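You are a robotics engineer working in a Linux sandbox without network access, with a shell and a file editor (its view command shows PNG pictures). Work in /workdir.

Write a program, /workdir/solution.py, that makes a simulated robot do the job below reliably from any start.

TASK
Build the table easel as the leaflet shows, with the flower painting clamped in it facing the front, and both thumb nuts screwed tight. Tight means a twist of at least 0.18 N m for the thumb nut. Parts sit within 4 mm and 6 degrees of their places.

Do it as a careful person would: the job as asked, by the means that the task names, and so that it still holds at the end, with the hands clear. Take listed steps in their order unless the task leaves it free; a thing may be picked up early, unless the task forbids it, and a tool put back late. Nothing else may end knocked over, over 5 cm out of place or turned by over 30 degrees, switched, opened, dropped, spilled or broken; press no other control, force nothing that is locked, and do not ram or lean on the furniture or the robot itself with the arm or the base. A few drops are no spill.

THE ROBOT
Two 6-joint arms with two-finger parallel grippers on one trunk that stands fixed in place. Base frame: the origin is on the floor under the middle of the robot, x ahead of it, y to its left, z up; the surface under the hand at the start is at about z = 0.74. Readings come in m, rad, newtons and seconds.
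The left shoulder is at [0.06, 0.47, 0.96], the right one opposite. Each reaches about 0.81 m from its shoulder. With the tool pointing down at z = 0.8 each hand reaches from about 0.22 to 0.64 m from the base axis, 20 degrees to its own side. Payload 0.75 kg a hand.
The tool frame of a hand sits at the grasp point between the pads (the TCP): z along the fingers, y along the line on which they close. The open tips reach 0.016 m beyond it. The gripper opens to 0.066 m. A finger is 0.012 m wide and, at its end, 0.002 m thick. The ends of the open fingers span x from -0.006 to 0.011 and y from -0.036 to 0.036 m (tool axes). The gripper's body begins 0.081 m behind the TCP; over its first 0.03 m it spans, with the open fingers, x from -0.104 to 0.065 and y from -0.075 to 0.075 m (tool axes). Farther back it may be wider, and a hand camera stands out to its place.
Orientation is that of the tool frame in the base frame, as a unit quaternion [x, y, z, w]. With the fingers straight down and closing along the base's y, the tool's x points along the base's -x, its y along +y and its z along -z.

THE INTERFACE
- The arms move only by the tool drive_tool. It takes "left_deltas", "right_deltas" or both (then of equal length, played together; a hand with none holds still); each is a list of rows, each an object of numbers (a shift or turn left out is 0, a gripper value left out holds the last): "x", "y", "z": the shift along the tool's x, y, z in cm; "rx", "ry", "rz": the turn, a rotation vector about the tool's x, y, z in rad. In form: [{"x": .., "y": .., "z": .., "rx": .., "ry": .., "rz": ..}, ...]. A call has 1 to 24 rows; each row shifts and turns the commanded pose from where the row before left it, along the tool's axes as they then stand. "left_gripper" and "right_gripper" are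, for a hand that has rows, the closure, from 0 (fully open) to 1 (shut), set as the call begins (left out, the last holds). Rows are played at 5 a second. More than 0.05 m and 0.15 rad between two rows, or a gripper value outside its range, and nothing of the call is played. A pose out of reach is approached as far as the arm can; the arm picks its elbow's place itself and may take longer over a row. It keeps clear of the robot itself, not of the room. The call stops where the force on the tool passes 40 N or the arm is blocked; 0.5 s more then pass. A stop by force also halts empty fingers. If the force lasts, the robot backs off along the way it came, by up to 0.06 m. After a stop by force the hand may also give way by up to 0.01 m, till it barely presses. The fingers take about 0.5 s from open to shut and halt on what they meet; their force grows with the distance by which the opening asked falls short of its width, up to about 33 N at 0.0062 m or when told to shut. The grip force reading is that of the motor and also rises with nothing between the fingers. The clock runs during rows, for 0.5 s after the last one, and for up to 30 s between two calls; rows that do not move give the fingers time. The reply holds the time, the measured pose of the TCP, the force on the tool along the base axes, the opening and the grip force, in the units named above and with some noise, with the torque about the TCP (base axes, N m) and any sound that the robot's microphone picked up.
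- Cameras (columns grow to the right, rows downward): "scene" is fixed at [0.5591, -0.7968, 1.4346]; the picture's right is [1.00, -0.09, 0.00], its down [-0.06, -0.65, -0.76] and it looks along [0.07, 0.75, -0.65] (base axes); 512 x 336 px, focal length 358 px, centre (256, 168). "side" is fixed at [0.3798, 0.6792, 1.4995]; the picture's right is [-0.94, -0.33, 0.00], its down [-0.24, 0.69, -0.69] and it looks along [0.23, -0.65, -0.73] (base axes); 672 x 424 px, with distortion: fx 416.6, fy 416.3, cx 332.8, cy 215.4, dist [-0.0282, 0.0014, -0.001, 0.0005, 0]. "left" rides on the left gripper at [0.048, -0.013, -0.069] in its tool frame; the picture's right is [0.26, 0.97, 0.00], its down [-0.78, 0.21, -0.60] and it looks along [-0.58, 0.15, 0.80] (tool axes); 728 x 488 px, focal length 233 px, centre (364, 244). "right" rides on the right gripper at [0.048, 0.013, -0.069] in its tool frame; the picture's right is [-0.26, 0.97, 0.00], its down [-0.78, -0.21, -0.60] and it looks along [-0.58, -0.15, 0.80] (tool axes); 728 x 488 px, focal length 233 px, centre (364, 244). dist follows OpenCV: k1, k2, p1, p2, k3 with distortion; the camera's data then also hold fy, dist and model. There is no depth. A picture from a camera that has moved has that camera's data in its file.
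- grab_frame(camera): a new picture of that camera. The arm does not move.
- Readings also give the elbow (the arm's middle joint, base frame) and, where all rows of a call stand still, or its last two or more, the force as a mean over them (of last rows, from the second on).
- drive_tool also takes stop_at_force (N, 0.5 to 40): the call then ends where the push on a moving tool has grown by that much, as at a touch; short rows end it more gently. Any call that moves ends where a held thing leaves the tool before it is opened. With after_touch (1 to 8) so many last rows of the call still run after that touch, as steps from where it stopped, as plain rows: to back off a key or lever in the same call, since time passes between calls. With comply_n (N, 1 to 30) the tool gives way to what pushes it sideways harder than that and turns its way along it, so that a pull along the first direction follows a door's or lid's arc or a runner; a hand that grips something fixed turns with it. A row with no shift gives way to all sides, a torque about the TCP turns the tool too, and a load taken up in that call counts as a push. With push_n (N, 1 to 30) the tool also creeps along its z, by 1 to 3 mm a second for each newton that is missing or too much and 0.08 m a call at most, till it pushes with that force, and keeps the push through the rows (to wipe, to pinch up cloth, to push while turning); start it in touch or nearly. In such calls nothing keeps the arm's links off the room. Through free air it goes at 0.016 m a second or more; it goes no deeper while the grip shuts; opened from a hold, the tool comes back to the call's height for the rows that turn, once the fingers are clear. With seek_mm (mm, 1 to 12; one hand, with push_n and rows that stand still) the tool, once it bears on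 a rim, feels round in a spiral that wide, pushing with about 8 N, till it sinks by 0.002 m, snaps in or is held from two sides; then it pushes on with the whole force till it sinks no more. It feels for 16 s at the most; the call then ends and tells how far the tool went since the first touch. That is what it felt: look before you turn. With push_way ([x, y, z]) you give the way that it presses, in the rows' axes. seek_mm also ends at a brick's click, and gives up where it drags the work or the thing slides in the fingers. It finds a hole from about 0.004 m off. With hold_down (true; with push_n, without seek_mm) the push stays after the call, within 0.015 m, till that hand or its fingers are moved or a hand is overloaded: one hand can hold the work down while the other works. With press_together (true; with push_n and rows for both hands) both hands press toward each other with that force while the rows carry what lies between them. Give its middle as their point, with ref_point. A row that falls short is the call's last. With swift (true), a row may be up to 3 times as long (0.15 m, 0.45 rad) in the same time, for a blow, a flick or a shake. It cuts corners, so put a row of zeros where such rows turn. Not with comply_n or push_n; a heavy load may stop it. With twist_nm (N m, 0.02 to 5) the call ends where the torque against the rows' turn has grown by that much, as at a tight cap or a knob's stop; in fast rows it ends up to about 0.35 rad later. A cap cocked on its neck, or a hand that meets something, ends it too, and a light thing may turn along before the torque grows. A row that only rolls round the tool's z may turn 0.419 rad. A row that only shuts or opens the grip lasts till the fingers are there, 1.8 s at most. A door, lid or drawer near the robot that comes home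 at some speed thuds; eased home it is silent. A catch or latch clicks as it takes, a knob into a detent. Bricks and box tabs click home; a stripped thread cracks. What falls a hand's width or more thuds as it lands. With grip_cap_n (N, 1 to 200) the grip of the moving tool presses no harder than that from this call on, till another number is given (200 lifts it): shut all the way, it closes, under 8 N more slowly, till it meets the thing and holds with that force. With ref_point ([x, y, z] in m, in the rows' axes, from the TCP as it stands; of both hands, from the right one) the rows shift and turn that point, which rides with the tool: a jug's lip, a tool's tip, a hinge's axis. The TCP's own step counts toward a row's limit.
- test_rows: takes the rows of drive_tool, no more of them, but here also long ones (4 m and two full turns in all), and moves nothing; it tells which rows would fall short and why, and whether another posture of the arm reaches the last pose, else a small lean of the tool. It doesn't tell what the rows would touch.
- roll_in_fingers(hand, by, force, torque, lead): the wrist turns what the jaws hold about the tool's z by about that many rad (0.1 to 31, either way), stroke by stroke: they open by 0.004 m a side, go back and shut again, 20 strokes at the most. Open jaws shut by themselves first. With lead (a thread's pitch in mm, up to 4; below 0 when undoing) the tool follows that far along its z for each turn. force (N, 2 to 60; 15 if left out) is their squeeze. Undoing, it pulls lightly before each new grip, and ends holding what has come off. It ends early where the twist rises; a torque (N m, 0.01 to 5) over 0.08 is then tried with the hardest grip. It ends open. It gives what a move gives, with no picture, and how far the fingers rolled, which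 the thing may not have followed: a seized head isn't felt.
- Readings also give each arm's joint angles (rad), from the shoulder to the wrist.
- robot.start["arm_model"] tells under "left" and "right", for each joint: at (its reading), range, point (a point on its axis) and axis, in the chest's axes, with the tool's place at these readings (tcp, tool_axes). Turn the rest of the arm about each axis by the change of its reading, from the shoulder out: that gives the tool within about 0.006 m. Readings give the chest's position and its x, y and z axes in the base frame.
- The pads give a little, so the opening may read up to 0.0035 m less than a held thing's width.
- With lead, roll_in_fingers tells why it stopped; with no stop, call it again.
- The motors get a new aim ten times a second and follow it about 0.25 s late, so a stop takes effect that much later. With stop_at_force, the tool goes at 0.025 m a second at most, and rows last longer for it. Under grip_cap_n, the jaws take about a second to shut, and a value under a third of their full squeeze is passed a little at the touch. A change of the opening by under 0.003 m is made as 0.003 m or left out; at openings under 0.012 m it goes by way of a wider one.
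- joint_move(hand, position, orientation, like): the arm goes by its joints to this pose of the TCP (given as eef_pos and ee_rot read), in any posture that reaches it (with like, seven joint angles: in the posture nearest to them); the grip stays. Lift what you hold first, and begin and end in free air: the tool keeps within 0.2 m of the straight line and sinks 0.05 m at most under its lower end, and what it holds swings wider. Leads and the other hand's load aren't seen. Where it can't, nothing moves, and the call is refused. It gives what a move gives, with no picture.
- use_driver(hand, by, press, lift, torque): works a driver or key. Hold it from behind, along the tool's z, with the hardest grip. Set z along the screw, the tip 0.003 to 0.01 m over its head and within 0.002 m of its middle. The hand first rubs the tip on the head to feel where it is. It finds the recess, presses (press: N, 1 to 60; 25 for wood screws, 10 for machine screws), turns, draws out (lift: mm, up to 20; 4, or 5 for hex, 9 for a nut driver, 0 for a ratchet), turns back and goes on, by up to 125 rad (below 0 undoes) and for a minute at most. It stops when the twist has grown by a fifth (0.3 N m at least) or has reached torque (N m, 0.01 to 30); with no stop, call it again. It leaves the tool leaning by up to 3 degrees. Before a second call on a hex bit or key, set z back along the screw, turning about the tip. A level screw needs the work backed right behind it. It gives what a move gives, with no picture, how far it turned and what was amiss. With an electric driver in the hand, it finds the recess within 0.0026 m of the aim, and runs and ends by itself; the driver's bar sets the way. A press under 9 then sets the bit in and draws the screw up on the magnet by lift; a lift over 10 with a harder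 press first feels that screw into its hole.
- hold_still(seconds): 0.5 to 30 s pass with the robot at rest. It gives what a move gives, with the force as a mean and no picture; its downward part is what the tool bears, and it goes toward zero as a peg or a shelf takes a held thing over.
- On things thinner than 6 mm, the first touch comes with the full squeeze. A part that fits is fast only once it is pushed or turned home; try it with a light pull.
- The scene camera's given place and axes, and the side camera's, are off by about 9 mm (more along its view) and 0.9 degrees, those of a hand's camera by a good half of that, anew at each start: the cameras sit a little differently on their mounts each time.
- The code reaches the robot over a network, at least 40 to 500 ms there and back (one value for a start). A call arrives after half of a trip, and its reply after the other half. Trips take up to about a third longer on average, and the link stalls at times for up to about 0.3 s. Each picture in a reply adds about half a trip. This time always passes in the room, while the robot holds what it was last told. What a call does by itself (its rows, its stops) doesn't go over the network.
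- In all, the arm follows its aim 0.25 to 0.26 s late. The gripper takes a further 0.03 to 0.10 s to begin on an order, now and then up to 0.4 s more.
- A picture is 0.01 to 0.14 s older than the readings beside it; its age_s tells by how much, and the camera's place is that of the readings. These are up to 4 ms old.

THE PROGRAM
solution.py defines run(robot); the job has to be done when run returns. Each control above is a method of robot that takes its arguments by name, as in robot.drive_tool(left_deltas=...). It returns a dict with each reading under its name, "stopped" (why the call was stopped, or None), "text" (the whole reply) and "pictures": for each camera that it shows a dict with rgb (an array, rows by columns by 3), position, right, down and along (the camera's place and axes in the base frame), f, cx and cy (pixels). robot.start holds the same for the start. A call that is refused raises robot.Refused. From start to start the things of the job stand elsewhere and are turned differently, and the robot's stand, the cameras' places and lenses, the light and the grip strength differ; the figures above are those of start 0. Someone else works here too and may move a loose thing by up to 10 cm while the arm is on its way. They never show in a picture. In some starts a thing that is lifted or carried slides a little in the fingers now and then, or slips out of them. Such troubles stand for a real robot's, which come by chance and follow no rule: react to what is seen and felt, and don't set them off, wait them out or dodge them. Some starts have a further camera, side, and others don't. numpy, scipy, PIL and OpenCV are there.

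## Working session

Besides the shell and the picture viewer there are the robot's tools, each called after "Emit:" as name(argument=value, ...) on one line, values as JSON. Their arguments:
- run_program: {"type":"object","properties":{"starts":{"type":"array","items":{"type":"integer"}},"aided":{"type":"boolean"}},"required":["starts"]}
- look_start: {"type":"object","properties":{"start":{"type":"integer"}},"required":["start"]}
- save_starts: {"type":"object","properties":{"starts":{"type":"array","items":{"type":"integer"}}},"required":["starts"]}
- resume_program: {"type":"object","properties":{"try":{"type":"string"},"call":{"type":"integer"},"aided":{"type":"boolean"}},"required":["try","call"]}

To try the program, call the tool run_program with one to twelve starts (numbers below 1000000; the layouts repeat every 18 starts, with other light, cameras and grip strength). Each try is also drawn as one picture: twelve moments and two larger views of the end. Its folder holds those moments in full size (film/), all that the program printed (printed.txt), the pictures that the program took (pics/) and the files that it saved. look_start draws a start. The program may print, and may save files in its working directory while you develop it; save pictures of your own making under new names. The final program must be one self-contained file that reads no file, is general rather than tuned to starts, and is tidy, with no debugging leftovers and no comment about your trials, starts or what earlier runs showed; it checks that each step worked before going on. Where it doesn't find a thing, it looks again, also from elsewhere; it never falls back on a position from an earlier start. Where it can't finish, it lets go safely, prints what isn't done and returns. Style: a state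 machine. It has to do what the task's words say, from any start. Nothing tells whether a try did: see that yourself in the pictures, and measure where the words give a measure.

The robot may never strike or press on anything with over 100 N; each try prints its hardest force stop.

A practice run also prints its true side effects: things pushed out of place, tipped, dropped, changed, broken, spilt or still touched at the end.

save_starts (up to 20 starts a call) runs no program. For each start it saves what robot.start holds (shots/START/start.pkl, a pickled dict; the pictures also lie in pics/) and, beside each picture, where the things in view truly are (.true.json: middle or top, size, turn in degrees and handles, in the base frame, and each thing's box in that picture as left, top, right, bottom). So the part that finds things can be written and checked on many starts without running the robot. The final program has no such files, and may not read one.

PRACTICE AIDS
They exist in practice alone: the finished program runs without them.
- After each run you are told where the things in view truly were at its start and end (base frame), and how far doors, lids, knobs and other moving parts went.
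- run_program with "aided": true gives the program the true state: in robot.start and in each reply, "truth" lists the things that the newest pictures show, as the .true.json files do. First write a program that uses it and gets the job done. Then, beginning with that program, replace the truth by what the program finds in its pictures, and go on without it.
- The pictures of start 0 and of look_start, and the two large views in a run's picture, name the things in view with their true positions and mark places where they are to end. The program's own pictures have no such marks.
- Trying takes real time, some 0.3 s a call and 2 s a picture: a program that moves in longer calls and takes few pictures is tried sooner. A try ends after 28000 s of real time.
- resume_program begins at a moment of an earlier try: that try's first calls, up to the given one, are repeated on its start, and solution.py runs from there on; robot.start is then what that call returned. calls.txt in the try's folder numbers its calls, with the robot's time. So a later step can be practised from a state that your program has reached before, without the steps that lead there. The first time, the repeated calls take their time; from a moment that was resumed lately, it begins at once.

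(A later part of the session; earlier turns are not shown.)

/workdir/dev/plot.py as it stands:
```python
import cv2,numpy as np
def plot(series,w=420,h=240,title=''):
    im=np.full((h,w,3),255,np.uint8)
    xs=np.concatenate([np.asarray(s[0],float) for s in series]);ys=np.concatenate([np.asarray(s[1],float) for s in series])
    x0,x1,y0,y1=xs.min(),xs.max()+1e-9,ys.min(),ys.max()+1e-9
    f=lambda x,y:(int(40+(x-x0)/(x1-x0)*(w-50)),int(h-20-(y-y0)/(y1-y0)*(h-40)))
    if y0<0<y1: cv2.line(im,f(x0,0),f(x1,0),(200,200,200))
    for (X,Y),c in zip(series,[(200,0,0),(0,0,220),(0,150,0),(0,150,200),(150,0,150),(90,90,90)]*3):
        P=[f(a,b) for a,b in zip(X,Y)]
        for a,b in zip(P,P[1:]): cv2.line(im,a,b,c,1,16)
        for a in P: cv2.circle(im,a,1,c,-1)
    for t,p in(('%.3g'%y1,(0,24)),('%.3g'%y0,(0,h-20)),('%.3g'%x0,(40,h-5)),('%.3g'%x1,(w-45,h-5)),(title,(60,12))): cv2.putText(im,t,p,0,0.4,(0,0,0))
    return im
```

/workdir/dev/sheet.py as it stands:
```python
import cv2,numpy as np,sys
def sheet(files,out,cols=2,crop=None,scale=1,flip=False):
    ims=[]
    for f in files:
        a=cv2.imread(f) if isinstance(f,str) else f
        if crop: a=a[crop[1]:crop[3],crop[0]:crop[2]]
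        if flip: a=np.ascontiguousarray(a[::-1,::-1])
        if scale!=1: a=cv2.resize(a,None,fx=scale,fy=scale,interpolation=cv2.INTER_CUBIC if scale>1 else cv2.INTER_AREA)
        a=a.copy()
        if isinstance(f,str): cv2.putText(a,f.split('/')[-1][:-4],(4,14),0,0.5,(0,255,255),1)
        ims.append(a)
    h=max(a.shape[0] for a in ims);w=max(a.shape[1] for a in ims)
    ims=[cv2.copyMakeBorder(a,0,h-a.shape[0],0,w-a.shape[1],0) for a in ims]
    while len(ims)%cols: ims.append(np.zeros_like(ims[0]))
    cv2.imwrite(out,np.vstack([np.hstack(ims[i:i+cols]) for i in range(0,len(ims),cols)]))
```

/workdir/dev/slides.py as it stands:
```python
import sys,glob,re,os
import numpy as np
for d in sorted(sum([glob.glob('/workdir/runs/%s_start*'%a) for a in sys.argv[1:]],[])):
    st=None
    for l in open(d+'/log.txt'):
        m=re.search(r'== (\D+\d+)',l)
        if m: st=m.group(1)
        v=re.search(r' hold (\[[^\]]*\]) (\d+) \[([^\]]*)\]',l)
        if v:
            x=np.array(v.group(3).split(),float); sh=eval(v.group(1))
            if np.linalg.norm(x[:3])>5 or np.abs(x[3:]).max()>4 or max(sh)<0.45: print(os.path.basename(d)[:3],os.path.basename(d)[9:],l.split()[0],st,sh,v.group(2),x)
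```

View /workdir/v/a.png

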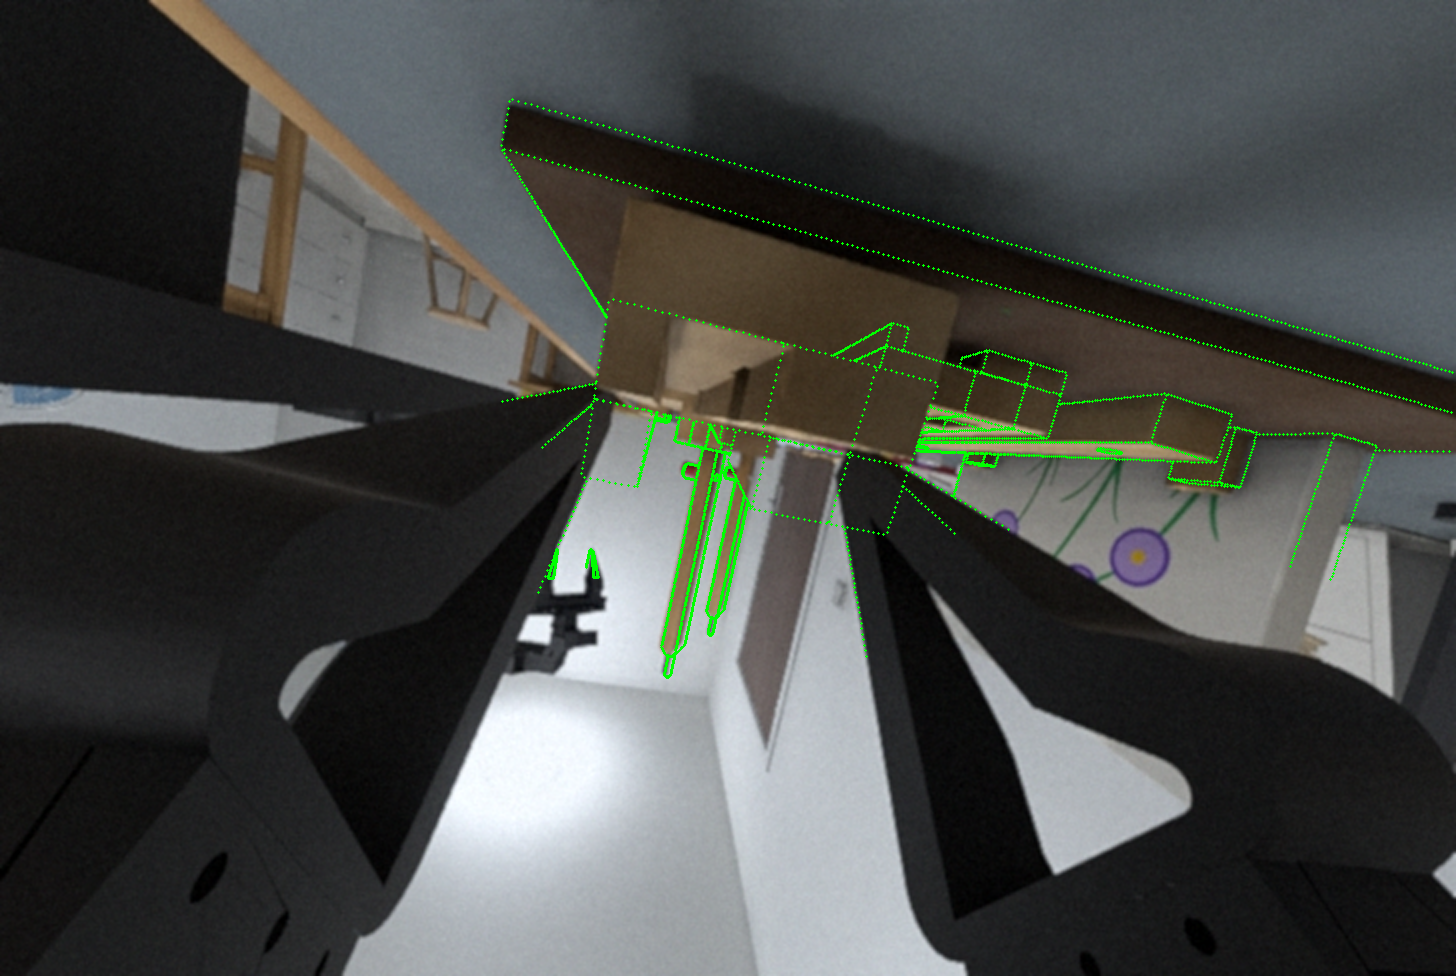

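```bash
cd /workdir && python dev/slides.py 045 047 048 050; grep -h " hold " runs/0{45,47,48,50}_start*/log.txt | wc -l
```

```text
045 14 [437] align4 [0.14, 0.55] 268 [-0.2  0.1 -0.2  0.2 11.4 -0.3]
045 14 [442] align4 [0.38, 0.66] 285 [-0.1 -0.   0.  -0.1 -6.   0.2]
045 14 [575] take5 [0.19, 0.69] 184 [ 0.1  1.4  2.6 -6.1 -4.6 -0.6]
045 14 [586] align5 [0.43, 0.49] 290 [-0.3  0.5  2.4  5.2 -3.5  0.3]
045 15 [458] take4 [0.96] 200 [-0.3 -0.6  0.   1.2 -7.4  0.8]
045 16 [648] take5 [0.38, 0.77] 193 [-0.5  0.9 -0.5 -5.9 -5.4  1.4]
045 16 [659] align5 [0.43, 0.75] 264 [ 0.2 -0.1 -0.2  5.2 -4.8 -1.3]
045 18 [562] align5 [0.32, 0.63] 213 [ 0.7 -0.8 -1.8 -0.4 -5.8  1. ]
045 18 [808] align7 [0.24, 0.55] 400 [ 2.2  0.2  2.3 -0.7  5.5  0.8]
047 10 [318] align3 [0.42, 0.17] 48 [-0.2  0.  -0.6 -0.2  1.  -0. ]
047 17 [744] align3 [0.44, 0.42] 34 [-1.3  0.7 -0.1 -0.1  0.5 -0.1]
047 3 [515] take5 [0.66, 0.79] 200 [-0.3 -0.2 -0.2 -6.4 -7.3  0. ]
047 3 [526] align5 [0.91] 345 [ 0.2 -0.2 -0.1  5.2 -3.   0.2]
047 9 [573] take5 [0.53, 0.86] 155 [-2.2  2.2  0.1 -4.6 -0.7  0.3]
048 36 [340] align3 [0.33, 0.18] 44 [-0.1 -0.6  0.2 -0.2 -0.7  0. ]
048 36 [343] align3 [0.44, 0.24] 47 [-0.2  0.   0.1 -0.2  3.3  0. ]
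048 36 [346] align3 [0.37, 0.24] 52 [ 0.  -0.1 -0.4  0.3  0.5 -0. ]
048 36 [708] enter7 [0.31, 0.53] 400 [ 0.8  0.1  1.2 -0.   6.5  0.6]
048 38 [402] align4 [0.46, 0.72] 367 [ 0.  -0.1 -0.4 -0.1  4.6  0. ]
048 38 [574] align6 [0.78, 0.73] 283 [-3.2  0.   4.3  0.1  0.   0.1]
048 40 [324] align3 [0.42, 0.26] 57 [-0.3  0.1 -0.  -0.   2.  -0. ]
048 41 [320] align3 [0.43, 0.26] 66 [ 1.6 -0.1 -0.1  0.6  0.2 -0. ]
048 41 [324] align3 [0.33, 0.21] 63 [-0.  -0.1  0.2 -0.3 -0.7 -0. ]
048 43 [473] take5 [0.91] 173 [-1.5 -0.7  4.5 -3.7 -4.3 -0.4]
048 43 [491] align5 [0.83, 0.81] 218 [-3.1  0.9  5.   2.1 -0.4  0.7]
048 47 [673] take7 [0.26, 0.2] 50 [-0.9 -0.3  0.7 -0.1  0.6  0. ]
048 49 [522] align4 [0.31, 0.79] 372 [ 0.1  0.  -0.  -0.3  6.1  0.3]
048 52 [483] take5 [0.29, 0.77] 185 [-0.6  0.1  0.2 -6.6 -5.4  0.9]
048 52 [494] align5 [0.54, 0.78] 254 [-0.6  0.1  0.7  5.8 -5.6  0.2]
050 100 [749] align8 [0.32, 0.76] 108 [ 0.6 -0.  -8.9 -0.7  0.9 -0. ]
050 101 [335] align3 [0.44, 0.2] 65 [ 0.  -0.  -0.1  0.1  0.1  0. ]
050 101 [626] take7 [0.36, 0.19] 77 [-0.5  0.1  0.1 -0.4  0.   0.3]
050 102 [610] align5 [0.68, 0.63] 273 [ 2.  -0.3  1.9 -0.1 -4.3  0.2]
050 103 [450] recover3 [0.42, 0.3] 92 [-0.1 -0.   0.2  0.1 -0.1 -0.1]
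050 104 [444] take4 [0.97] 200 [-1.1  0.3  9.4 -0.2 -0.2 -0.2]
050 104 [470] take4 [0.16, 0.11] 179 [ 1.   0.4 -0.4 -0.4  0.2  0.6]
050 104 [480] align4 [0.12, 0.64] 287 [15.  -0.1  8.2  0.6 -1.9 -0.7]
050 104 [506] enter4 [0.18, 0.74] 261 [  1.7  -0.   -0.9   0.1 -14.1   0.1]
050 104 [514] enter4 [0.19, 0.68] 264 [  1.7   0.   -1.4   0.4 -14.   -0. ]
050 105 [533] align5 [0.31, 0.75] 225 [ 1.2 -1.1 -2.9  0.3 -6.5  0.6]
050 106 [415] align4 [0.55, 0.73] 257 [ 0.3 -0.   0.  -0.1  8.9 -0. ]
050 106 [507] take5 [0.45, 0.84] 133 [-0.8 -0.1  0.6 -6.4 -8.2  0.7]
050 106 [518] align5 [0.5, 0.75] 210 [ 0.4 -0.1 -1.   5.8 -6.4  0.5]
050 107 [375] take4 [0.1, 0.69] 153 [ 2.8 -0.4 15.2 -0.7  0.2  0.4]
050 107 [392] align4 [0.57, 0.7] 298 [ 0.3 -0.1 -0.5  0.1 -6.  -0.2]
050 107 [395] align4 [0.58, 0.76] 304 [ 0.3  0.   0.1 -0.3 -5.3  0.1]
050 107 [401] align4 [0.57, 0.69] 297 [ 0.6  0.  -0.6  0.3 -6.8 -0.3]
050 107 [417] enter4 [0.18, 0.12] 400 [-2.6 -0.1  2.6 -0.5  0.  -0.1]
050 107 [436] insert4 [0.12, 0.11] 328 [-3.  -0.2  0.9  2.  -6.2  1.8]
050 107 [449] insert4 [0.2, 0.19] 289 [-1.3  0.2  1.2 -0.1  1.7  0.5]
050 108 [375] align3 [0.38, 0.13] 61 [-0.9 -0.6 -0.1 -0.   1.4  0. ]
050 108 [379] align3 [0.43, 0.17] 55 [-0.1  0.  -0.4  0.1  1.7 -0. ]
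050 108 [382] align3 [0.39, 0.11] 68 [-0.2  0.   0.1 -0.1  0.4 -0. ]
050 108 [531] take5 [0.7, 0.84] 162 [-0.5 -0.  -1.   6.8  7.9  0.5]
050 108 [542] align5 [0.9, 0.87] 244 [ 0.1  0.  -0.3 -5.6  2.   0. ]
050 109 [460] take5 [0.98] 200 [-0.1 -0.3  0.6 -3.1 -6.4 -0.1]
050 110 [493] take5 [0.96] 200 [-0.1  0.5  1.3 -4.2  1.6  2.2]
050 111 [521] take5 [0.44, 0.85] 149 [-0.4  1.3  1.4 -6.1 -6.9  0.1]
050 111 [532] align5 [0.45, 0.78] 243 [ 1.  -0.5 -2.   5.  -4.4  0.8]
448
```

```bash
cd /workdir && cat src/g_search.py
```

```text
# ---------------------------------------------------------------- finding things

CELL = 2.5 * MM
AREA = np.stack(np.meshgrid(np.arange(0.25, 0.85, CELL), np.arange(-0.65, 0.65, CELL), indexing='ij'), axis=-1)


def likeness(colours, material):
    """From 0 to 1: how much each colour looks like a material."""
    r, g, b = np.moveaxis(colours + 1, -1, 0)
    light, warm, red = (r + g + b) / 3, (r - b) / (r + b), (r - g) / (r + g)
    grey = ramp(np.abs(warm), 0.15, 0.08) * ramp(np.abs(red), 0.12, 0.06)
    brown = ramp(warm, 0.08, 0.16) * ramp(red, 0.3, 0.24) * ramp(red, 0.0, 0.04)
    if material == WOOD:
        return brown * ramp(light, 62, 85)
    if material == BOARD:
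        return brown * (0.6 + 0.4 * ramp(light, 110, 80))
    if material == RED:
        return ramp(red, 0.25, 0.38)
    if material == KNOB:
        return grey * ramp(light, 110, 78)
    return ramp(warm, 0.2, 0.13) * ramp(light, 125, 150)


def cover(view, solids, grow=3):
    """A mask of the pixels that (pose, solid) pairs take up."""
    mask = np.zeros(view.rgb.shape[:2], np.uint8)
    for T, solid in solids:
        pixels, depth = view.project(apply(T, solid.corners))
        if depth.min() > 0:
            cv2.fillConvexPoly(mask, cv2.convexHull(np.clip(pixels, -2e4, 2e4).round().astype(np.int32)), 1)
    return cv2.dilate(mask, np.ones((grow, grow), np.uint8)) > 0


def visible(view, points, bodies, slack=1 * MM):
    """Which points are in a view with no body or gripper in front of them."""
    pixels, depth = view.project(points)
    sight = points - view.T[:3, 3]
    far = cast(bodies + view.grippers(), view.T[:3, 3], unit(sight))[0]
    return (depth > 0.03) & view.inside(pixels, 8) & (far > np.linalg.norm(sight, axis=1) - slack)


def plan_view(views, material, z, bodies):
    """Over the table at height z: above 0 where the views agree on a material, as far as no known body hides it."""
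    total, count = np.zeros(AREA.shape[:2]), np.zeros(AREA.shape[:2])
    for view in views:
        free = ~cover(view, [(b.T, s) for b in bodies + view.grippers() for s in b.shape.solids
                             if material == BOARD or s.material != BOARD])
        vote = free * (2.3 * likeness(view.colours(), material) - 1.3)
        pixels, depth = view.project(np.dstack([AREA, np.full(AREA.shape[:2], z)]))
        weight = view.inside(pixels) * (depth > 0.03) / (0.02 + depth ** 2)
        seen = sample(np.dstack([vote, 0.15 + 0.85 * free]).astype(np.float32), pixels)
        total, count = total + weight * seen[..., 0], count + weight * seen[..., 1]
    return np.clip(total / (count + 1), -1, 1).astype(np.float32)


def footprint(half, yaw, rim):
    """For the cells about a turned rectangle's middle, how far each lies beyond its sides."""
    steps = np.arange(-int(norm(half + rim) / CELL), int(norm(half + rim) / CELL) + 1) * CELL
    return np.abs(np.stack(np.meshgrid(steps, steps, indexing='ij'), axis=-1) @ about(2, yaw)[:2, :2]) - half


def around(points, margin):
    """A mask of the table's cells within a margin of some points' hull."""
    a = np.arange(12) * np.pi / 6
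    walls = ConvexHull(np.vstack(np.atleast_2d(points)[:, None, :2] + margin * np.c_[np.cos(a), np.sin(a)])).equations
    return (AREA @ walls[:, :2].T + walls[:, 2]).max(-1) < 0


def guesses(part, rest, views, world, area):
    """Groups of poses (xy, turn) in which the part's footprint fills a patch of its colour, the likeliest first."""
    own = np.vstack([apply(rest, s.corners) for s in part.shape.solids if s.material == part.material])
    lowest, half = apply(rest, part.shape.corners)[:, 2].min(), np.ptp(own, axis=0)[:2] / 2
    offset = (apply(rest, (part.shape.low + part.shape.high) / 2) - (own.min(0) + own.max(0)) / 2)[:2]
    height = 6 * MM + max((own[:, 2].min() + 2 * own[:, 2].max()) / 3, own[:, 2].max() - 10 * MM) - lowest
    heights = [8 * MM] if part.material == BOARD else [height, height / 2] if height > 60 * MM else [height]
    others = [p for p in world.known() if p is not part]
    plan = np.min([plan_view(views, part.material, TABLE_Z + h, others) for h in heights], axis=0)
    rim = np.clip(0.6 * half.min(), 5 * MM, 12 * MM)
    yaws = np.arange(0, np.pi, 4 * DEG) if half.max() > 20 * MM else [0]
    scores = []
    for yaw in yaws:
        out = footprint(half, yaw, rim)
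        inside, ring = out.max(-1) <= 0, (out.max(-1) > CELL) & (out.max(-1) < rim + CELL)
        ends = ring & (out[..., half.argmax()] > CELL)
        full, beyond = (cv2.filter2D(plan, -1, kernel.astype(np.float32), borderType=cv2.BORDER_CONSTANT) for kernel in
                        (inside / inside.sum(), 0.5 * ring / ring.sum() + 0.15 * ends / max(ends.sum(), 1)))
        scores.append(np.where(full > 0.05, full - beyond, -1))
    score, which = np.where(area, np.max(scores, axis=0), -1), np.argmax(scores, axis=0)
    upright_round = len(yaws) == 1 and abs(rest[2, 2]) > 0.9
    turns = [0] if upright_round else np.arange(8) * np.pi / 4 if len(yaws) == 1 else np.arange(part.halves) * np.pi
    places = []
    for _ in range(3 if len(turns) > 2 else 8):
        cell = np.unravel_index(score.argmax(), score.shape)
        if score[cell] < 0.25:
            break
        places.append([(AREA[cell] + about(2, yaw)[:2, :2] @ offset, about(2, yaw) @ rest[:3, :3])
                       for yaw in yaws[which[cell]] + np.array(turns)])
        score[np.linalg.norm(AREA - AREA[cell], axis=-1) < max(25 * MM, 0.3 * half.max())] = -1
    return places


def jitter(views, exact=0):
    """The slack that the arms' readings leave to the cameras; the first few views are taken as exact."""
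    return [Slack([view], (0.6, 0.12)) for view in views[exact:]]


def refit(part, views, world, sigma, wide=False, exact=0):
    """Fit one part, within sigma along and about the room's axes. Gives the share of its edges that was found."""
    poses, bodies = [v.T for v in views], world.known()
    if wide:
        hunt(views, Slack([part], sigma, pose(part.middle())), bodies)
    share, points = fit(views, [part], [Slack([part], sigma, pose(part.middle()))] + jitter(views, exact), bodies)[part]
    for view, T in zip(views, poses):
        view.T = T
    return share


def filled(part, views, world):
    """How much the part's faces, where they should show, have its colour."""
    values = []
    for view in views:
        own = np.vstack([s.corners for s in part.shape.solids if s.material == part.material])
        mix = np.random.default_rng(0).dirichlet(np.full(len(own), 1.5 / len(own)), 150)
        pixels, depth = view.project(apply(part.T, mix @ own * 0.85 + own.mean(0) * 0.15))
        pixels, bodies = pixels[view.inside(pixels) & (depth > 0.02)], world.known() + view.grippers()
        _, _, material, which = cast(bodies, view.T[:3, 3], view.rays(pixels))
        pixels = pixels[(which == bodies.index(part)) & (material == part.material)].round().astype(int)
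        values.extend(likeness(view.rgb[pixels[:, 1], pixels[:, 0]] * view.gain, part.material))
    return np.sum(values) / (len(values) + 3)


def confirm(part, view, world, sigma):
    """Fit a part near where it is believed to be, and say from 0 to 1 how sure it is to be there.

    Where its edges do not show but its colour does, it is left as it was.
    """
    before = part.T
    results = [(0.5 * ramp(filled(part, [view], world), 0.1, 0.35) * (part.material == KNOB), before)]
    for wide in (False, True):
        if max(r[0] for r in results) < 0.8:
            part.T = before
            share = refit(part, [view], world, sigma, wide, 1) * min(1, 0.6 + filled(part, [view], world))
            results.append(((share - 0.05 * wide) * (norm(gap(part.T, before)[:3]) < 12 * MM), part.T))
    log('  confirm', [round(float(r[0]), 2) for r in results])  # dev
    match, part.T = max(results, key=lambda r: r[0])
    return match


def spilt(part, views, world):
    """From 0 to 1: how far the patch of colour that the part lies in reaches beyond it and its like."""
    values = []
    for view in views:
        own = cover(view, [(part.T, s) for s in part.shape.solids], 1)
        known = cover(view, [(b.T, s) for b in world.known() for s in b.shape.solids if s.material == part.material], 7)
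        patches = cv2.connectedComponents((likeness(view.colours(), part.material) > 0.5).astype(np.uint8))[1]
        beyond = np.isin(patches, patches[own & (patches > 0)]) & ~known
        values.append(min(beyond.sum() / (own.sum() + 1), 1))
    return np.mean(values)


def bored(upright, height, views, world):
    """How much darker the upright's faces are so many mm above its foot than just beside that, from 0 to 1."""
    values = []
    for view in views:
        face = 7.1 * np.sign(apply(inv(upright.T), view.T[:3, 3])[0])
        points = apply(upright.T, np.array([(face, 0, height + z) for z in (-11, 11, *range(-4, 5))]) * MM)
        if visible(view, points, world.known()).all():
            light = sample(view.image, view.project(points)[0][None])[0, :, 0]
            values.append(1 - light[2:].min() / (light[:2].min() + 1))
    return max(values, default=0.0)


def judge(part, views, world, sigma=(5, 5, 3, 3, 3, 4)):
    """Fit a part that is about in place in the nearest views. Gives from 0 to 1 how well it then matches them."""
    close = list(islice((v for v in sorted(views, key=lambda v: norm(v.T[:3, 3] - part.middle()))
                         if shown(v, part, world) > 0.5), 3))
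    if not close:
        return 0.0
    share = refit(part, close, world, sigma, wide=True) * min(1, 0.3 + filled(part, close, world))
    if part.material == RED and share > 0.3:
        share *= 1 - 0.7 * spilt(part, close, world)
    if part in world.uprights:
        share *= 0.5 + 0.5 * ramp(bored(part, 67, close, world) - bored(part, 232 - 67, close, world), -0.3, 0.3)
    return 0.0 if part not in world.boards and world.overlaps(part) else share


def search(part, views, world, area, hint=None, least=0.45):
    """Look for a part in some views and set its pose, None if it is not there. Says whether it was found."""
    results = [(0.0, 0.0, None)]

    def weigh(odd, *sigma):
        results.append((judge(part, views, world, *sigma) - odd, odd, part.T))
        results.sort(key=lambda r: -r[0])

    if hint is not None:
        part.T = hint
        weigh(-0.35 if part in world.boards else -0.05, (3, 3, 2, 2, 2, 2))
    for rest in part.rests:
        part.T = None
        for group in guesses(part, rest, views, world, area) if results[0][0] < 0.8 else ():
            for xy, R in group if results[0][0] < 0.88 else ():
                world.lay(part, xy, R)
                weigh(0.15 * (part in world.nuts and rest is not part.rests[0]))
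    for worth, odd, part.T in results[:2] if results[0][0] < 0.88 else ():
        if part.T is not None and part not in world.boards:
            weigh(odd + 0.05, (4, 4, 3, 12, 12, 4))
    part.worth = results[0][0]  # dev
    part.hunches = [T[:3, 3] for worth, _, T in results if worth > 0.25]
    part.T = results[0][2] if results[0][0] > least else None
    return part.T is not None


def blind_spot(views, area, likely):
    """The place in an area of the table, near a likely point, that the views have shown least from nearby."""
    ground = np.dstack([AREA, np.full(area.shape, TABLE_Z + 0.02)])
    count = np.linalg.norm(AREA - likely[:2], axis=-1) / 0.15
    for view in views:
        free = ~cover(view, [(b.T, s) for b in view.grippers() for s in b.shape.solids], 15)
        pixels, depth = view.project(ground)
        good = ramp(depth, 0.35, 0.2) * ramp(unit(view.T[:3, 3] - ground)[..., 2], 0.5, 0.85) * (depth > 0.03)
        count += good * view.inside(pixels, 30) * sample(free.astype(np.uint8), pixels)
    gaps = cv2.GaussianBlur(area * np.exp(-count), (0, 0), 0.03 / CELL) * area
    return ground[np.unravel_index(gaps.argmax(), gaps.shape)]


def painted(painting, face, views, world):
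    """Whether the painting's front (-1) or back (1) bears a picture; None if the views do not show that face."""
    grid, colours = np.mgrid[-60:61:6, 25:100:5].reshape(2, -1).T, np.zeros((0, 3))
    points = apply(painting.T, np.c_[np.full(len(grid), 7.5 * face), grid] * MM)
    for view in views:
        facing = unit(points - view.T[:3, 3]) @ painting.T[:3, 0] * face < -0.25
        pixels = view.project(points[facing & visible(view, points, world.known())])[0].round().astype(int)
        colours = np.vstack([colours, view.rgb[pixels[:, 1], pixels[:, 0]] * view.gain])
    if len(colours) < 100:
        return None
    hues = colours / (colours.mean(1, keepdims=True) + 1)
    log('painted', np.mean(np.linalg.norm(hues - np.median(hues, axis=0), axis=1) > 0.15))  # dev
    return bool(np.mean(np.linalg.norm(hues - np.median(hues, axis=0), axis=1) > 0.15) > 0.04)


def standing_out(pin, view, world):
    """Slide a built pin along its hole to where its head covers most red. Gives how red that is, and how far out."""
    outs, eye = np.arange(-1, 16.1, 0.25) * MM, view.T[:3, 3]
    poses = [world.place(pin, pin.side, out) for out in outs]
    rows, columns = np.nonzero(cover(view, [(T, PIN.solids[1]) for T in poses[::8]], 5))
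    rays = view.rays(np.c_[columns, rows])
    r, g, _ = view.colours()[rows, columns].T + 1
    red = ramp((r - g) / (r + g), 0.3, 0.45)
    behind = cast([b for b in world.known() if b is not pin] + view.grippers(), eye, rays)[0]
    heads = []
    for T in poses:
        far, _, material = PIN.cast(apply(inv(T), eye), rays @ T[:3, :3])
        heads.append((far < behind) & (material == RED))
    best = np.argmax(heads @ (2 * red - 1))
    pin.T = poses[best]
    return heads[best] @ red / (heads[best].sum() + 10), max(outs[best], 0.0)


def shown(view, part, world):
    """The share of a part that is in a view and not hidden by other things."""
    points = apply(part.T, part.shape.hull[::len(part.shape.hull) // 40 + 1])
    return np.mean(visible(view, points, [b for b in world.known() if b is not part], 8 * MM))


# ---------------------------------------------------------------- calibration

def white_balance(views):
    """Gains that turn the table, the commonest dull colour on it, into a middle grey."""
    points = np.c_[AREA[60:200:3, 60:-60:3].reshape(-1, 2)]
    points, colours = np.c_[points, np.full(len(points), TABLE_Z)], []
    for view in views:
        pixels, depth = view.project(points)
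        pixels = pixels[view.inside(pixels) & (depth > 0.05)].round().astype(int)
        colours.extend(view.rgb[pixels[:, 1], pixels[:, 0]].astype(float) + 1)
    colours = np.array(colours)
    colours = colours[colours.mean(1) > 0.55 * np.percentile(colours.mean(1), 75)]
    warm = colours[:, 0] / colours[:, 2]
    return 120 / np.median(colours[warm <= np.percentile(warm, 50)], axis=0)


def fit_mount(arm, views):
    """The camera's pose on the hand and its spread, from the fingers, which stay dark in every picture."""
    view, aloft = copy(views[0]), pose(3 * Z)
    view.__dict__.pop('image', None)
    grey = np.max([v.colours().mean(2) for v in views], axis=0)
    view.rgb, view.gain = np.dstack([np.minimum(grey, 135)] * 3), np.ones(3)
    view.T, view.riders, view.others = aloft @ arm.given_mount, [], []
    fingers = arm.gripper(aloft)[:2]
    slack = Slack(fingers, (6, 0.7), view.T)
    hunt([view], slack, fingers, blurs=(14, 8, 4, 2))
    shares = fit([view], fingers, [slack], fingers, (12, 8, 5, 3, 2))
    if min(share for share, _ in shares.values()) < 0.6:
        raise Trouble(f'the {arm.side} camera does not show its fingers clearly')
    return inv(fingers[0].T @ pose(Y * arm.opening / 2)) @ view.T, slack.spread


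def calibrate(arms, mounts, sightings, base):
    """Joint offsets, camera mounts and the base's pose from sightings (view, camera in the base's frame, spread)."""
    rest = base.T

    def unpack(x):
        for k, arm in enumerate(arms):
            own = x[3 + 12 * k:15 + 12 * k]
            arm.offset, arm.mount = own[:6], mounts[arm][0] @ pose(own[6:9], rot(own[9:]))
        base.T = nudged(rest, np.array([x[0], x[1], 0, 0, 0, x[2]]))

    def weights(spread, floor):
        return np.linalg.inv(np.linalg.cholesky(spread + np.diag(np.repeat(floor, 3) * UNITS) ** 2))

    def errors(x):
        unpack(x)
        out = []
        for k, arm in enumerate(arms):
            out += [arm.offset / (np.array([1.5, 0.5, 0.5, 2.5, 1.5, 1.5]) * DEG),
                    weights(mounts[arm][1], (0.1, 0.02)) @ x[9 + 12 * k:15 + 12 * k]]
        for view, seen, spread in sightings:
            T = view.arm.chain.tool(view.reading + view.arm.offset) @ view.arm.mount
            out.append(weights(spread, (0.5, 0.1)) @ gap(inv(base.T @ seen) @ T, np.eye(4)))
        return np.concatenate(out)

    start = np.r_[np.zeros(3), np.concatenate([np.r_[arm.offset, np.zeros(6)] for arm in arms])]
    result = least_squares(errors, start, loss='soft_l1', f_scale=2, x_scale=0.01)
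    return np.linalg.norm(errors(result.x)[24:].reshape(-1, 6), axis=1)
```

```bash
cd /workdir && for f in runs/0{3,4,5}*_start*/log.txt; do awk -v f=$f '/== /{s=$3} /TROUBLE/{print f, s, $0}' $f; done | grep -E "left the fingers|shut to|no longer" | cut -c1-170
```

```text
runs/039_start7/log.txt take9 [978] TROUBLE the thumb nut is no longer where it was
runs/039_start7/log.txt take9 [990] TROUBLE the thumb nut is no longer where it was
runs/039_start7/log.txt take9 [1040] TROUBLE the thumb nut is no longer where it was
runs/044_start11/log.txt take7 [728] TROUBLE the head rail is no longer where it was
runs/044_start11/log.txt take7 [744] TROUBLE the head rail is no longer where it was
runs/044_start6/log.txt take4 [420] TROUBLE the ledge is no longer where it was
runs/045_start14/log.txt take4 [405] TROUBLE the ledge has left the fingers
runs/045_start14/log.txt take7 [698] TROUBLE the head rail is no longer where it was
runs/048_start41/log.txt carry7 [631] TROUBLE the head rail has left the fingers
runs/048_start52/log.txt take7 [621] TROUBLE the head rail is no longer where it was
runs/050_start104/log.txt enter4 [515] TROUBLE the ledge has left the fingers
runs/050_start105/log.txt carry4 [395] TROUBLE the ledge has left the fingers
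```

```bash
cd /workdir && cat src/l_fasten.py src/a_geom.py
```

```text
# ---------------------------------------------------------------- states: nuts and pins

TWIST = 0.3  # N m at which a stroke stops; a nut is tight from 0.18 on
PITCH = 1 * MM
PIN_REST = 300  # seconds after which the pins, which creep out under the ledge, are looked at again


class Fastening(Placing):
    def best_stroke(self, nut):
        holds = [g.T for g in grasps(nut) if g.T[1, 1] > 0 and -0.8 < g.T[2, 2] < -0.3]
        strokes = [(sweep(arm, nut, hold), arm) for arm in self.arms for hold in holds]
        stroke, arm = max(strokes, key=lambda s: min(len(s[0]), 19) - 4 * abs(s[0][0][2, 2] + 0.65)
                          + 2 * self.troubles * self.dice.random())
        spare = max(len(stroke) - 17, 0) // 2
        return stroke[spare:len(stroke) - spare], arm

    def grip_nut(self):
        """Bring an open hand round the nut, at the start of its longest stroke."""
        nut = self.part
        nut.twist = np.eye(4)
        self.world.rebuild()
        self.stroke, self.arm = self.best_stroke(nut)
        arm, tools = self.arm, nut.T @ self.stroke
        log('stroke', arm.side, len(tools), np.arccos(-tools[0, 2, 2]) / DEG)  # dev
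        out = way_out(arm, tools[0], 42 * MM, [nut])[0]
        if len(tools) < 3 or out is None:
            raise Trouble('no hand can turn the thumb nut')
        self.park(arm.other)
        arm.set_jaws(42 * MM)
        arm.travel(arm.chain.solve(shifted(tools[0], out))[0])
        arm.claim = list(arm.chain.solve(tools[::2])[0])
        self.second = self.second_eye(arm, nut.T[:3, 3] - 2 * MM * Z, 0.3 * Z)
        arm.claim = []
        for share in (0.4, 0.0):
            self.see_nut()
            arm.slide(shifted(nut.T @ self.stroke[0], out * share), 6 * MM)
        self.strokes = self.stops = 0
        return 'turn_nut'

    def see_nut(self):
        nut, views = self.part, self.both_views()
        match, error = self.locate(nut, views)
        snap('nut', views, self.world, 3, at=nut.middle(), half=110)  # dev
        if match < 0.25:
            raise Trouble('the thumb nut does not show on its stud')
        nut.out = float(np.clip(error[2] * MM, 0, nut.fit.mouth))

    def turn_nut(self):
        """One stroke: shut, turn clockwise, open and go back. The nut is tight when it is down and stops two strokes."""
        arm, nut = self.arm, self.part
        frame = pose(nut.T[:3, 3], self.world.place(nut, nut.side)[:3, :3])
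        arm.settle(frame @ self.stroke[0], (1.0, 2), frame, 3)
        before, fine = arm.T, nut.out < 1.5 * MM
        angles = np.arange(1, (len(self.stroke) - 1) * (1 + fine) + 1) * NOTCH / (1 + fine)
        tools = np.array([frame @ pose(-Z * MM) @ turn(Z, -angle) @ self.stroke[0] for angle in angles])
        arm.asked = 0
        stopped = not arm.follow(arm.chain.solve(tools)[0], False, ease=False, wait=3, twist_nm=TWIST)
        turned, span, torque = -gap(arm.T, before)[3:] @ frame[:3, 2], arm.opening, arm.torque[2]
        twisted = stopped and 'torque' in arm.halt
        arm.asked = 42 * MM
        back = [frame @ turn(Z, -angle) @ self.stroke[0] for angle in np.linspace(turned, 0, int(turned / NOTCH) + 2)]
        arm.follow(arm.chain.solve(np.array(back[1:]))[0], wait=3)
        nut.out = max(nut.out - PITCH * turned / (2 * np.pi), 0)
        self.strokes, self.stops = self.strokes + 1, (self.stops + 1) * twisted
        log('turn', self.strokes, turned / DEG, span / MM, torque, nut.out / MM, twisted, round(arm.time))  # dev
        if abs(span - 27 * MM) > 4 * MM or stopped and not twisted:
            raise Trouble(f'a stroke on the thumb nut failed: {arm.halt or "the fingers missed it"}')
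        if twisted or self.strokes % 3 == 1:
            self.see_nut()
        if self.stops > 1 and nut.out < 2 * MM:
            self.tight.append(nut)
            self.troubles, nut.out = 0, 0.0
        elif self.stops > 3 or self.strokes * angles[-1] > 20 * np.pi:
            raise Trouble(f'the thumb nut does not come down; it is {nut.out / MM:.1f} mm high')
        elif not self.pins_due(1.3):
            return 'turn_nut'
        self.let_go(arm, nut)
        self.park(arm.other)
        self.park(arm)
        return 'choose'

    def pins_due(self, patience=1.0):
        return [pin for pin in self.world.pins if pin.built and self.left.time - pin.seen > PIN_REST * patience]

    def side_view(self, pin):
        """A view of a pin from the front and one side, under the ledge."""
        frame = self.world.upright_at(pin.side)
        points = apply(frame, np.array([(-x, 0, 64) for x in (9, 15, 21, 27)]) * MM)
        own, other = self.arms[::pin.side * (-1) ** self.troubles]
        for self.arm, distance in ((own, 0.13), (own, 0.17), (other, 0.15), (own, 0.23), (other, 0.23)):
            toward = frame[:3, :3] @ [-0.8, 1 if self.arm is self.left else -1, 0.1]
            self.park(self.arm.other)
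            view = self.look(self.arm, points, distance, toward, 2 * distance + 0.05 * self.troubles, but=[pin],
                             floor=TABLE_Z + 0.05)
            if view:
                return view
        raise Trouble('no camera gets a view of the stop pin')

    def see_pin(self):
        """See how far a pin stands out."""
        pin, world, view = self.part, self.world, self.side_view(self.part)
        arm = self.arm
        if self.sight_easel(view) < 0.35:  # much of it lies in the ledge's shadow
            raise Trouble('the easel is not where it was')
        match, pin.out = standing_out(pin, view, world)
        log('pin', pin.side, arm.side, match, pin.out / MM, (apply(inv(world.upright_at(pin.side)), view.T[:3, 3]) - [0, 0, 0.067]) * 100, self.true_out(pin))  # dev
        snap('pin', [view], world, 4, at=pin.middle(), half=70)  # dev
        if match < 0.35:
            raise Trouble('the stop pin does not show in its hole')
        if pin.out > ((0.6 if self.inspected else 1.2) + 0.5 * self.pokes) * MM:
            if self.pokes < 5 and self.all_pokes < 24:
                return 'press_pin'
            print(f'A stop pin still stands {pin.out / MM:.0f} mm out.')
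        pin.seen, self.pokes, self.troubles = arm.time, 0, 0
        self.park(arm)
        return 'choose'

    def best_poke(self, pin):
        frame, (poses, faults), best = self.world.upright_at(pin.side), pokes(), (np.inf, None, None)
        tools = np.stack([frame @ pose(-X * out * MM) @ poses for out in (0, 8, 16, 26)], axis=1)
        for arm in self.arms:
            askew = 1 - unit((frame[:3, 3] - arm.chain.shoulder) * [1, 1, 0]) @ frame[:3, 0]
            chance = 0.5 * (self.troubles + self.pokes) * (self.dice.random(len(poses)) + self.dice.random())
            costs = awkwardness(arm, tools) + faults + 3 * askew + chance
            for k in np.argsort(costs):
                if costs[k] < best[0]:
                    room = arm.clearance(arm.chain.solve(tools[k])[0], 0, [pin], False, False, 9 * MM).min()
                    best = min(best, (costs[k] + cramp(room + 1 * MM), arm, poses[k]), key=lambda b: b[0])
        return best

    def press_pin(self):
        """Press a pin home with the tips of the shut fingers, stirring a little so that it does not jam."""
        pin, world = self.part, self.world
        cost, arm, poke = self.best_poke(pin)
        log('poke', pin.side, arm and arm.side, cost, poke is not None and poke[:3, :3].T.ravel())  # dev
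        if cost == np.inf:
            raise Trouble('no finger can reach the stop pin')
        self.pokes, self.all_pokes = self.pokes + 1, self.all_pokes + 1
        self.arm, clear = arm, max(pin.out / MM + 6, 12)

        def tool(out, y=0.0, z=0.0):
            return world.upright_at(pin.side) @ pose(np.array([-out, y, z]) * MM) @ poke

        def tip():
            return (apply(inv(world.upright_at(pin.side)) @ arm.T @ inv(poke), HEAD) - HEAD) / MM

        self.park(arm.other)
        self.park(arm)
        arm.set_jaws(0)
        arm.travel(arm.chain.solve(tool(26))[0])
        for out in (26, clear + 2):
            arm.settle(tool(out), (2, 2))
            self.watch(arm, [arm.view()])
        for out in np.linspace(clear - 2, pin.out / MM - 1.5, 5):
            arm.follow([arm.chain.solve(tool(out))[0]], out > pin.out / MM + 2, ease=False)
            log('  poke', out, tip())  # dev
        push = 0.0
        for k in range(10):
            before = tip()
            if before[0] > 2 or abs(before[1]) > 5:
                break
            push = min(push + 1.5, 7)
            q = arm.chain.solve(tool(-before[0] - 1.5 - push / 3, 0, before[2] / 2 + 1 + (-1) ** k))[0]
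            arm.follow([arm.bearing(q, push * world.upright_at(pin.side)[:3, 0])], False, ease=False)
            log('  stir', push, tip())  # dev
            push -= 1.5 * (tip()[0] - before[0] > 1) + 1.5 * (tip()[1] * np.sign(arm.chain.shoulder[1]) > 2)
        arm.slide(tool(26), 6 * MM)
        self.park(arm)
        return 'see_pin'

    def true_out(self, pin):  # dev
        T = self.robot.truth  # dev
        T = (T['things'] if isinstance(T, dict) else T) or []  # dev
        b = [x for x in T if x['name'] == 'easel base']  # dev
        D = [(np.array(x['centre']) - b[0]['centre']) @ about(2, (b[0]['yaw'] + 90) * DEG) / MM for x in T if b and x['name'] == 'stop pin']  # dev
        return [round(float(-d[0] - 1), 1) for d in D if d[1] * pin.side > 0], b and (b[0]['centre'][:2], b[0]['yaw'])  # dev
from copy import copy
from functools import cached_property
from itertools import islice

import cv2
import numpy as np
from scipy.optimize import least_squares
from scipy.spatial import ConvexHull
from scipy.spatial.distance import cdist
from scipy.spatial.transform import Rotation

MM = 1e-3
DEG = np.pi / 180
X, Y, Z = np.eye(3)


# ---------------------------------------------------------------- geometry

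def unit(v):
    v = np.asarray(v, float)
    return v / np.maximum(np.linalg.norm(v, axis=-1, keepdims=True), 1e-12)


def norm(v):
    return float(np.linalg.norm(v))


def capped(v, most):
    return unit(v) * min(norm(v), most)


def ramp(x, zero, one):
    return np.clip((x - zero) / (one - zero), 0, 1)


def rot(w):
    return cv2.Rodrigues(np.asarray(w, float))[0]


def rotvec(R):
    return Rotation.from_matrix(R).as_rotvec()


def pose(p=(0, 0, 0), R=np.eye(3)):
    T = np.eye(4)
    T[:3, :3], T[:3, 3] = R, p
    return T


def turn(axis, angle):
    return pose(R=rot(np.asarray(axis, float) * angle))


def inv(T):
    return pose(-T[:3, :3].T @ T[:3, 3], T[:3, :3].T)


def tidy(T):
    """T without the rounding errors that long chains of products gather."""
    return pose(T[:3, 3], Rotation.from_matrix(T[:3, :3]).as_matrix())


def apply(T, points):
    return np.asarray(points, float) @ T[:3, :3].T + T[:3, 3]


def shifted(T, d):
    """T moved by d, given in the outer frame."""
    return pose(T[:3, 3] + d, T[:3, :3])


def nudged(T, d):
    """T moved by d[:3] and turned about its own origin by d[3:], in the outer frame."""
    return pose(T[:3, 3] + d[:3], rot(d[3:]) @ T[:3, :3])


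def gap(A, B):
    """The nudge that takes B to A."""
    return np.r_[A[:3, 3] - B[:3, 3], rotvec(A[:3, :3] @ B[:3, :3].T)]


def heading(v):
    return float(np.arctan2(v[1], v[0]))


def wrap(a):
    return (a + np.pi) % (2 * np.pi) - np.pi
```

```bash
cd /workdir && grep -l "STOP" runs/*/log.txt | wc -l; grep -h "STOP" runs/*/log.txt | sed 's/^\[[0-9]*\] //' | sed 's/[0-9.]\+/N/g' | sort | uniq -c | sort -rn | head -20; grep -H "STOP" runs/*/log.txt | grep -iE "left the|slip|leaves" | cut -c1-200; cat dev/off.py
```

```text
42
     82 STOP drive_tool stopped in row N (left hand): the torque grew by the amount asked; the commanded pose is now the measured one
     66 STOP drive_tool stopped in row N (right hand): the torque grew by the amount asked; the commanded pose is now the measured one
      9 STOP drive_tool ['right hand out of reach, approached as far as the arm can']
      4 STOP drive_tool stopped in row N (left hand): the held thing left the tool; the commanded pose is now the measured one
      3 STOP drive_tool stopped in row N (right hand): the force on the tool passed its limit at N N (the readings are from after the stop); the commanded pose is now the measured one
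      2 STOP drive_tool stopped in row N (right hand): the held thing left the tool; the commanded pose is now the measured one
      1 STOP drive_tool time_s: N | left_eef_pos: [N, N, N] | left_ee_rot: [N, N, -N, N] | left_wrist_force: [-N, N, -N] | left_wrist_torque: [N, N, N] | left_opening: N | left_grip_force: N | left_joint angles: [N, -N, N, N, N, N, -N] | left_elbow: [N
runs/022_start0/log.txt:[97] STOP drive_tool stopped in row 4 (right hand): the held thing left the tool; the commanded pose is now the measured one
runs/045_start14/log.txt:[405] STOP drive_tool stopped in row 11 (left hand): the held thing left the tool; the commanded pose is now the measured one
runs/048_start41/log.txt:[631] STOP drive_tool stopped in row 6 (left hand): the held thing left the tool; the commanded pose is now the measured one
runs/050_start104/log.txt:[515] STOP drive_tool stopped in row 7 (left hand): the held thing left the tool; the commanded pose is now the measured one
runs/050_start105/log.txt:[395] STOP drive_tool stopped in row 8 (left hand): the held thing left the tool; the commanded pose is now the measured one
runs/050_start106/log.txt:[1247] STOP drive_tool stopped in row 15 (right hand): the held thing left the tool; the commanded pose is now the measured one
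"""Offline: load src + harness; replies(run) ; replay(run, checkpoint)"""
import sys,pickle,glob,json,time,os
sys.path.insert(0,'/workdir/dev')
from sheet import sheet
from plot import plot
OFFLINE=True
for _f in sorted(glob.glob('/workdir/src/*.py'))+['/workdir/dev/harness.py','/workdir/dev/draw.py']:
    exec(compile(open(_f).read(),_f,'exec'),globals())
def rundir(run): return sorted(glob.glob(f'/workdir/runs/*{run}'))[-1]
def replies(run):
    out={}
    with open(rundir(run)+'/replies.pkl','rb') as f:
        while True:
            try: n,name,kw,r=pickle.load(f)
            except (EOFError,pickle.UnpicklingError): return out
            out[n]=(name,kw,r)
def decode(r):
    r=dict(r)
    if r.get('pictures'): r['pictures']={c:dict(p,rgb=cv2.imdecode(p['rgb'],1)) for c,p in r['pictures'].items()}
    return r
class Done(BaseException): pass
class Fake:
    class Refused(Exception): pass
    def __init__(s,run,n=None,until=None):
        s.R=replies(run);s.n=min(s.R) if n is None else n;s.start=decode(s.R[min(s.R)][2]);s.until=until or max(s.R)
    def __getattr__(s,name):
        def call(**kw):
            s.n+=1
            if s.n>s.until: raise Done(f'end {s.n}')
            if s.R[s.n][0]!=name: raise Done(f'diverged at {s.n}: {name} vs {s.R[s.n][0]}')
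            return decode(s.R[s.n][2])
        return call
def load_cp(run,name,until=None):
    p=sorted(glob.glob(rundir(run)+f'/cp_*{name}*.pkl'))[-1];n=int(os.path.basename(p)[3:7])
    Spy(Fake(run,n,until),n);return restore(p)
def truth_of(start):
    T={}
    for f in glob.glob(f'/workdir/shots/{start%18}/pics/*.true.json'):
        for t in json.load(open(f))['things']: T[(t['name'],tuple(t['centre']))]=t
    return list(T.values())
```

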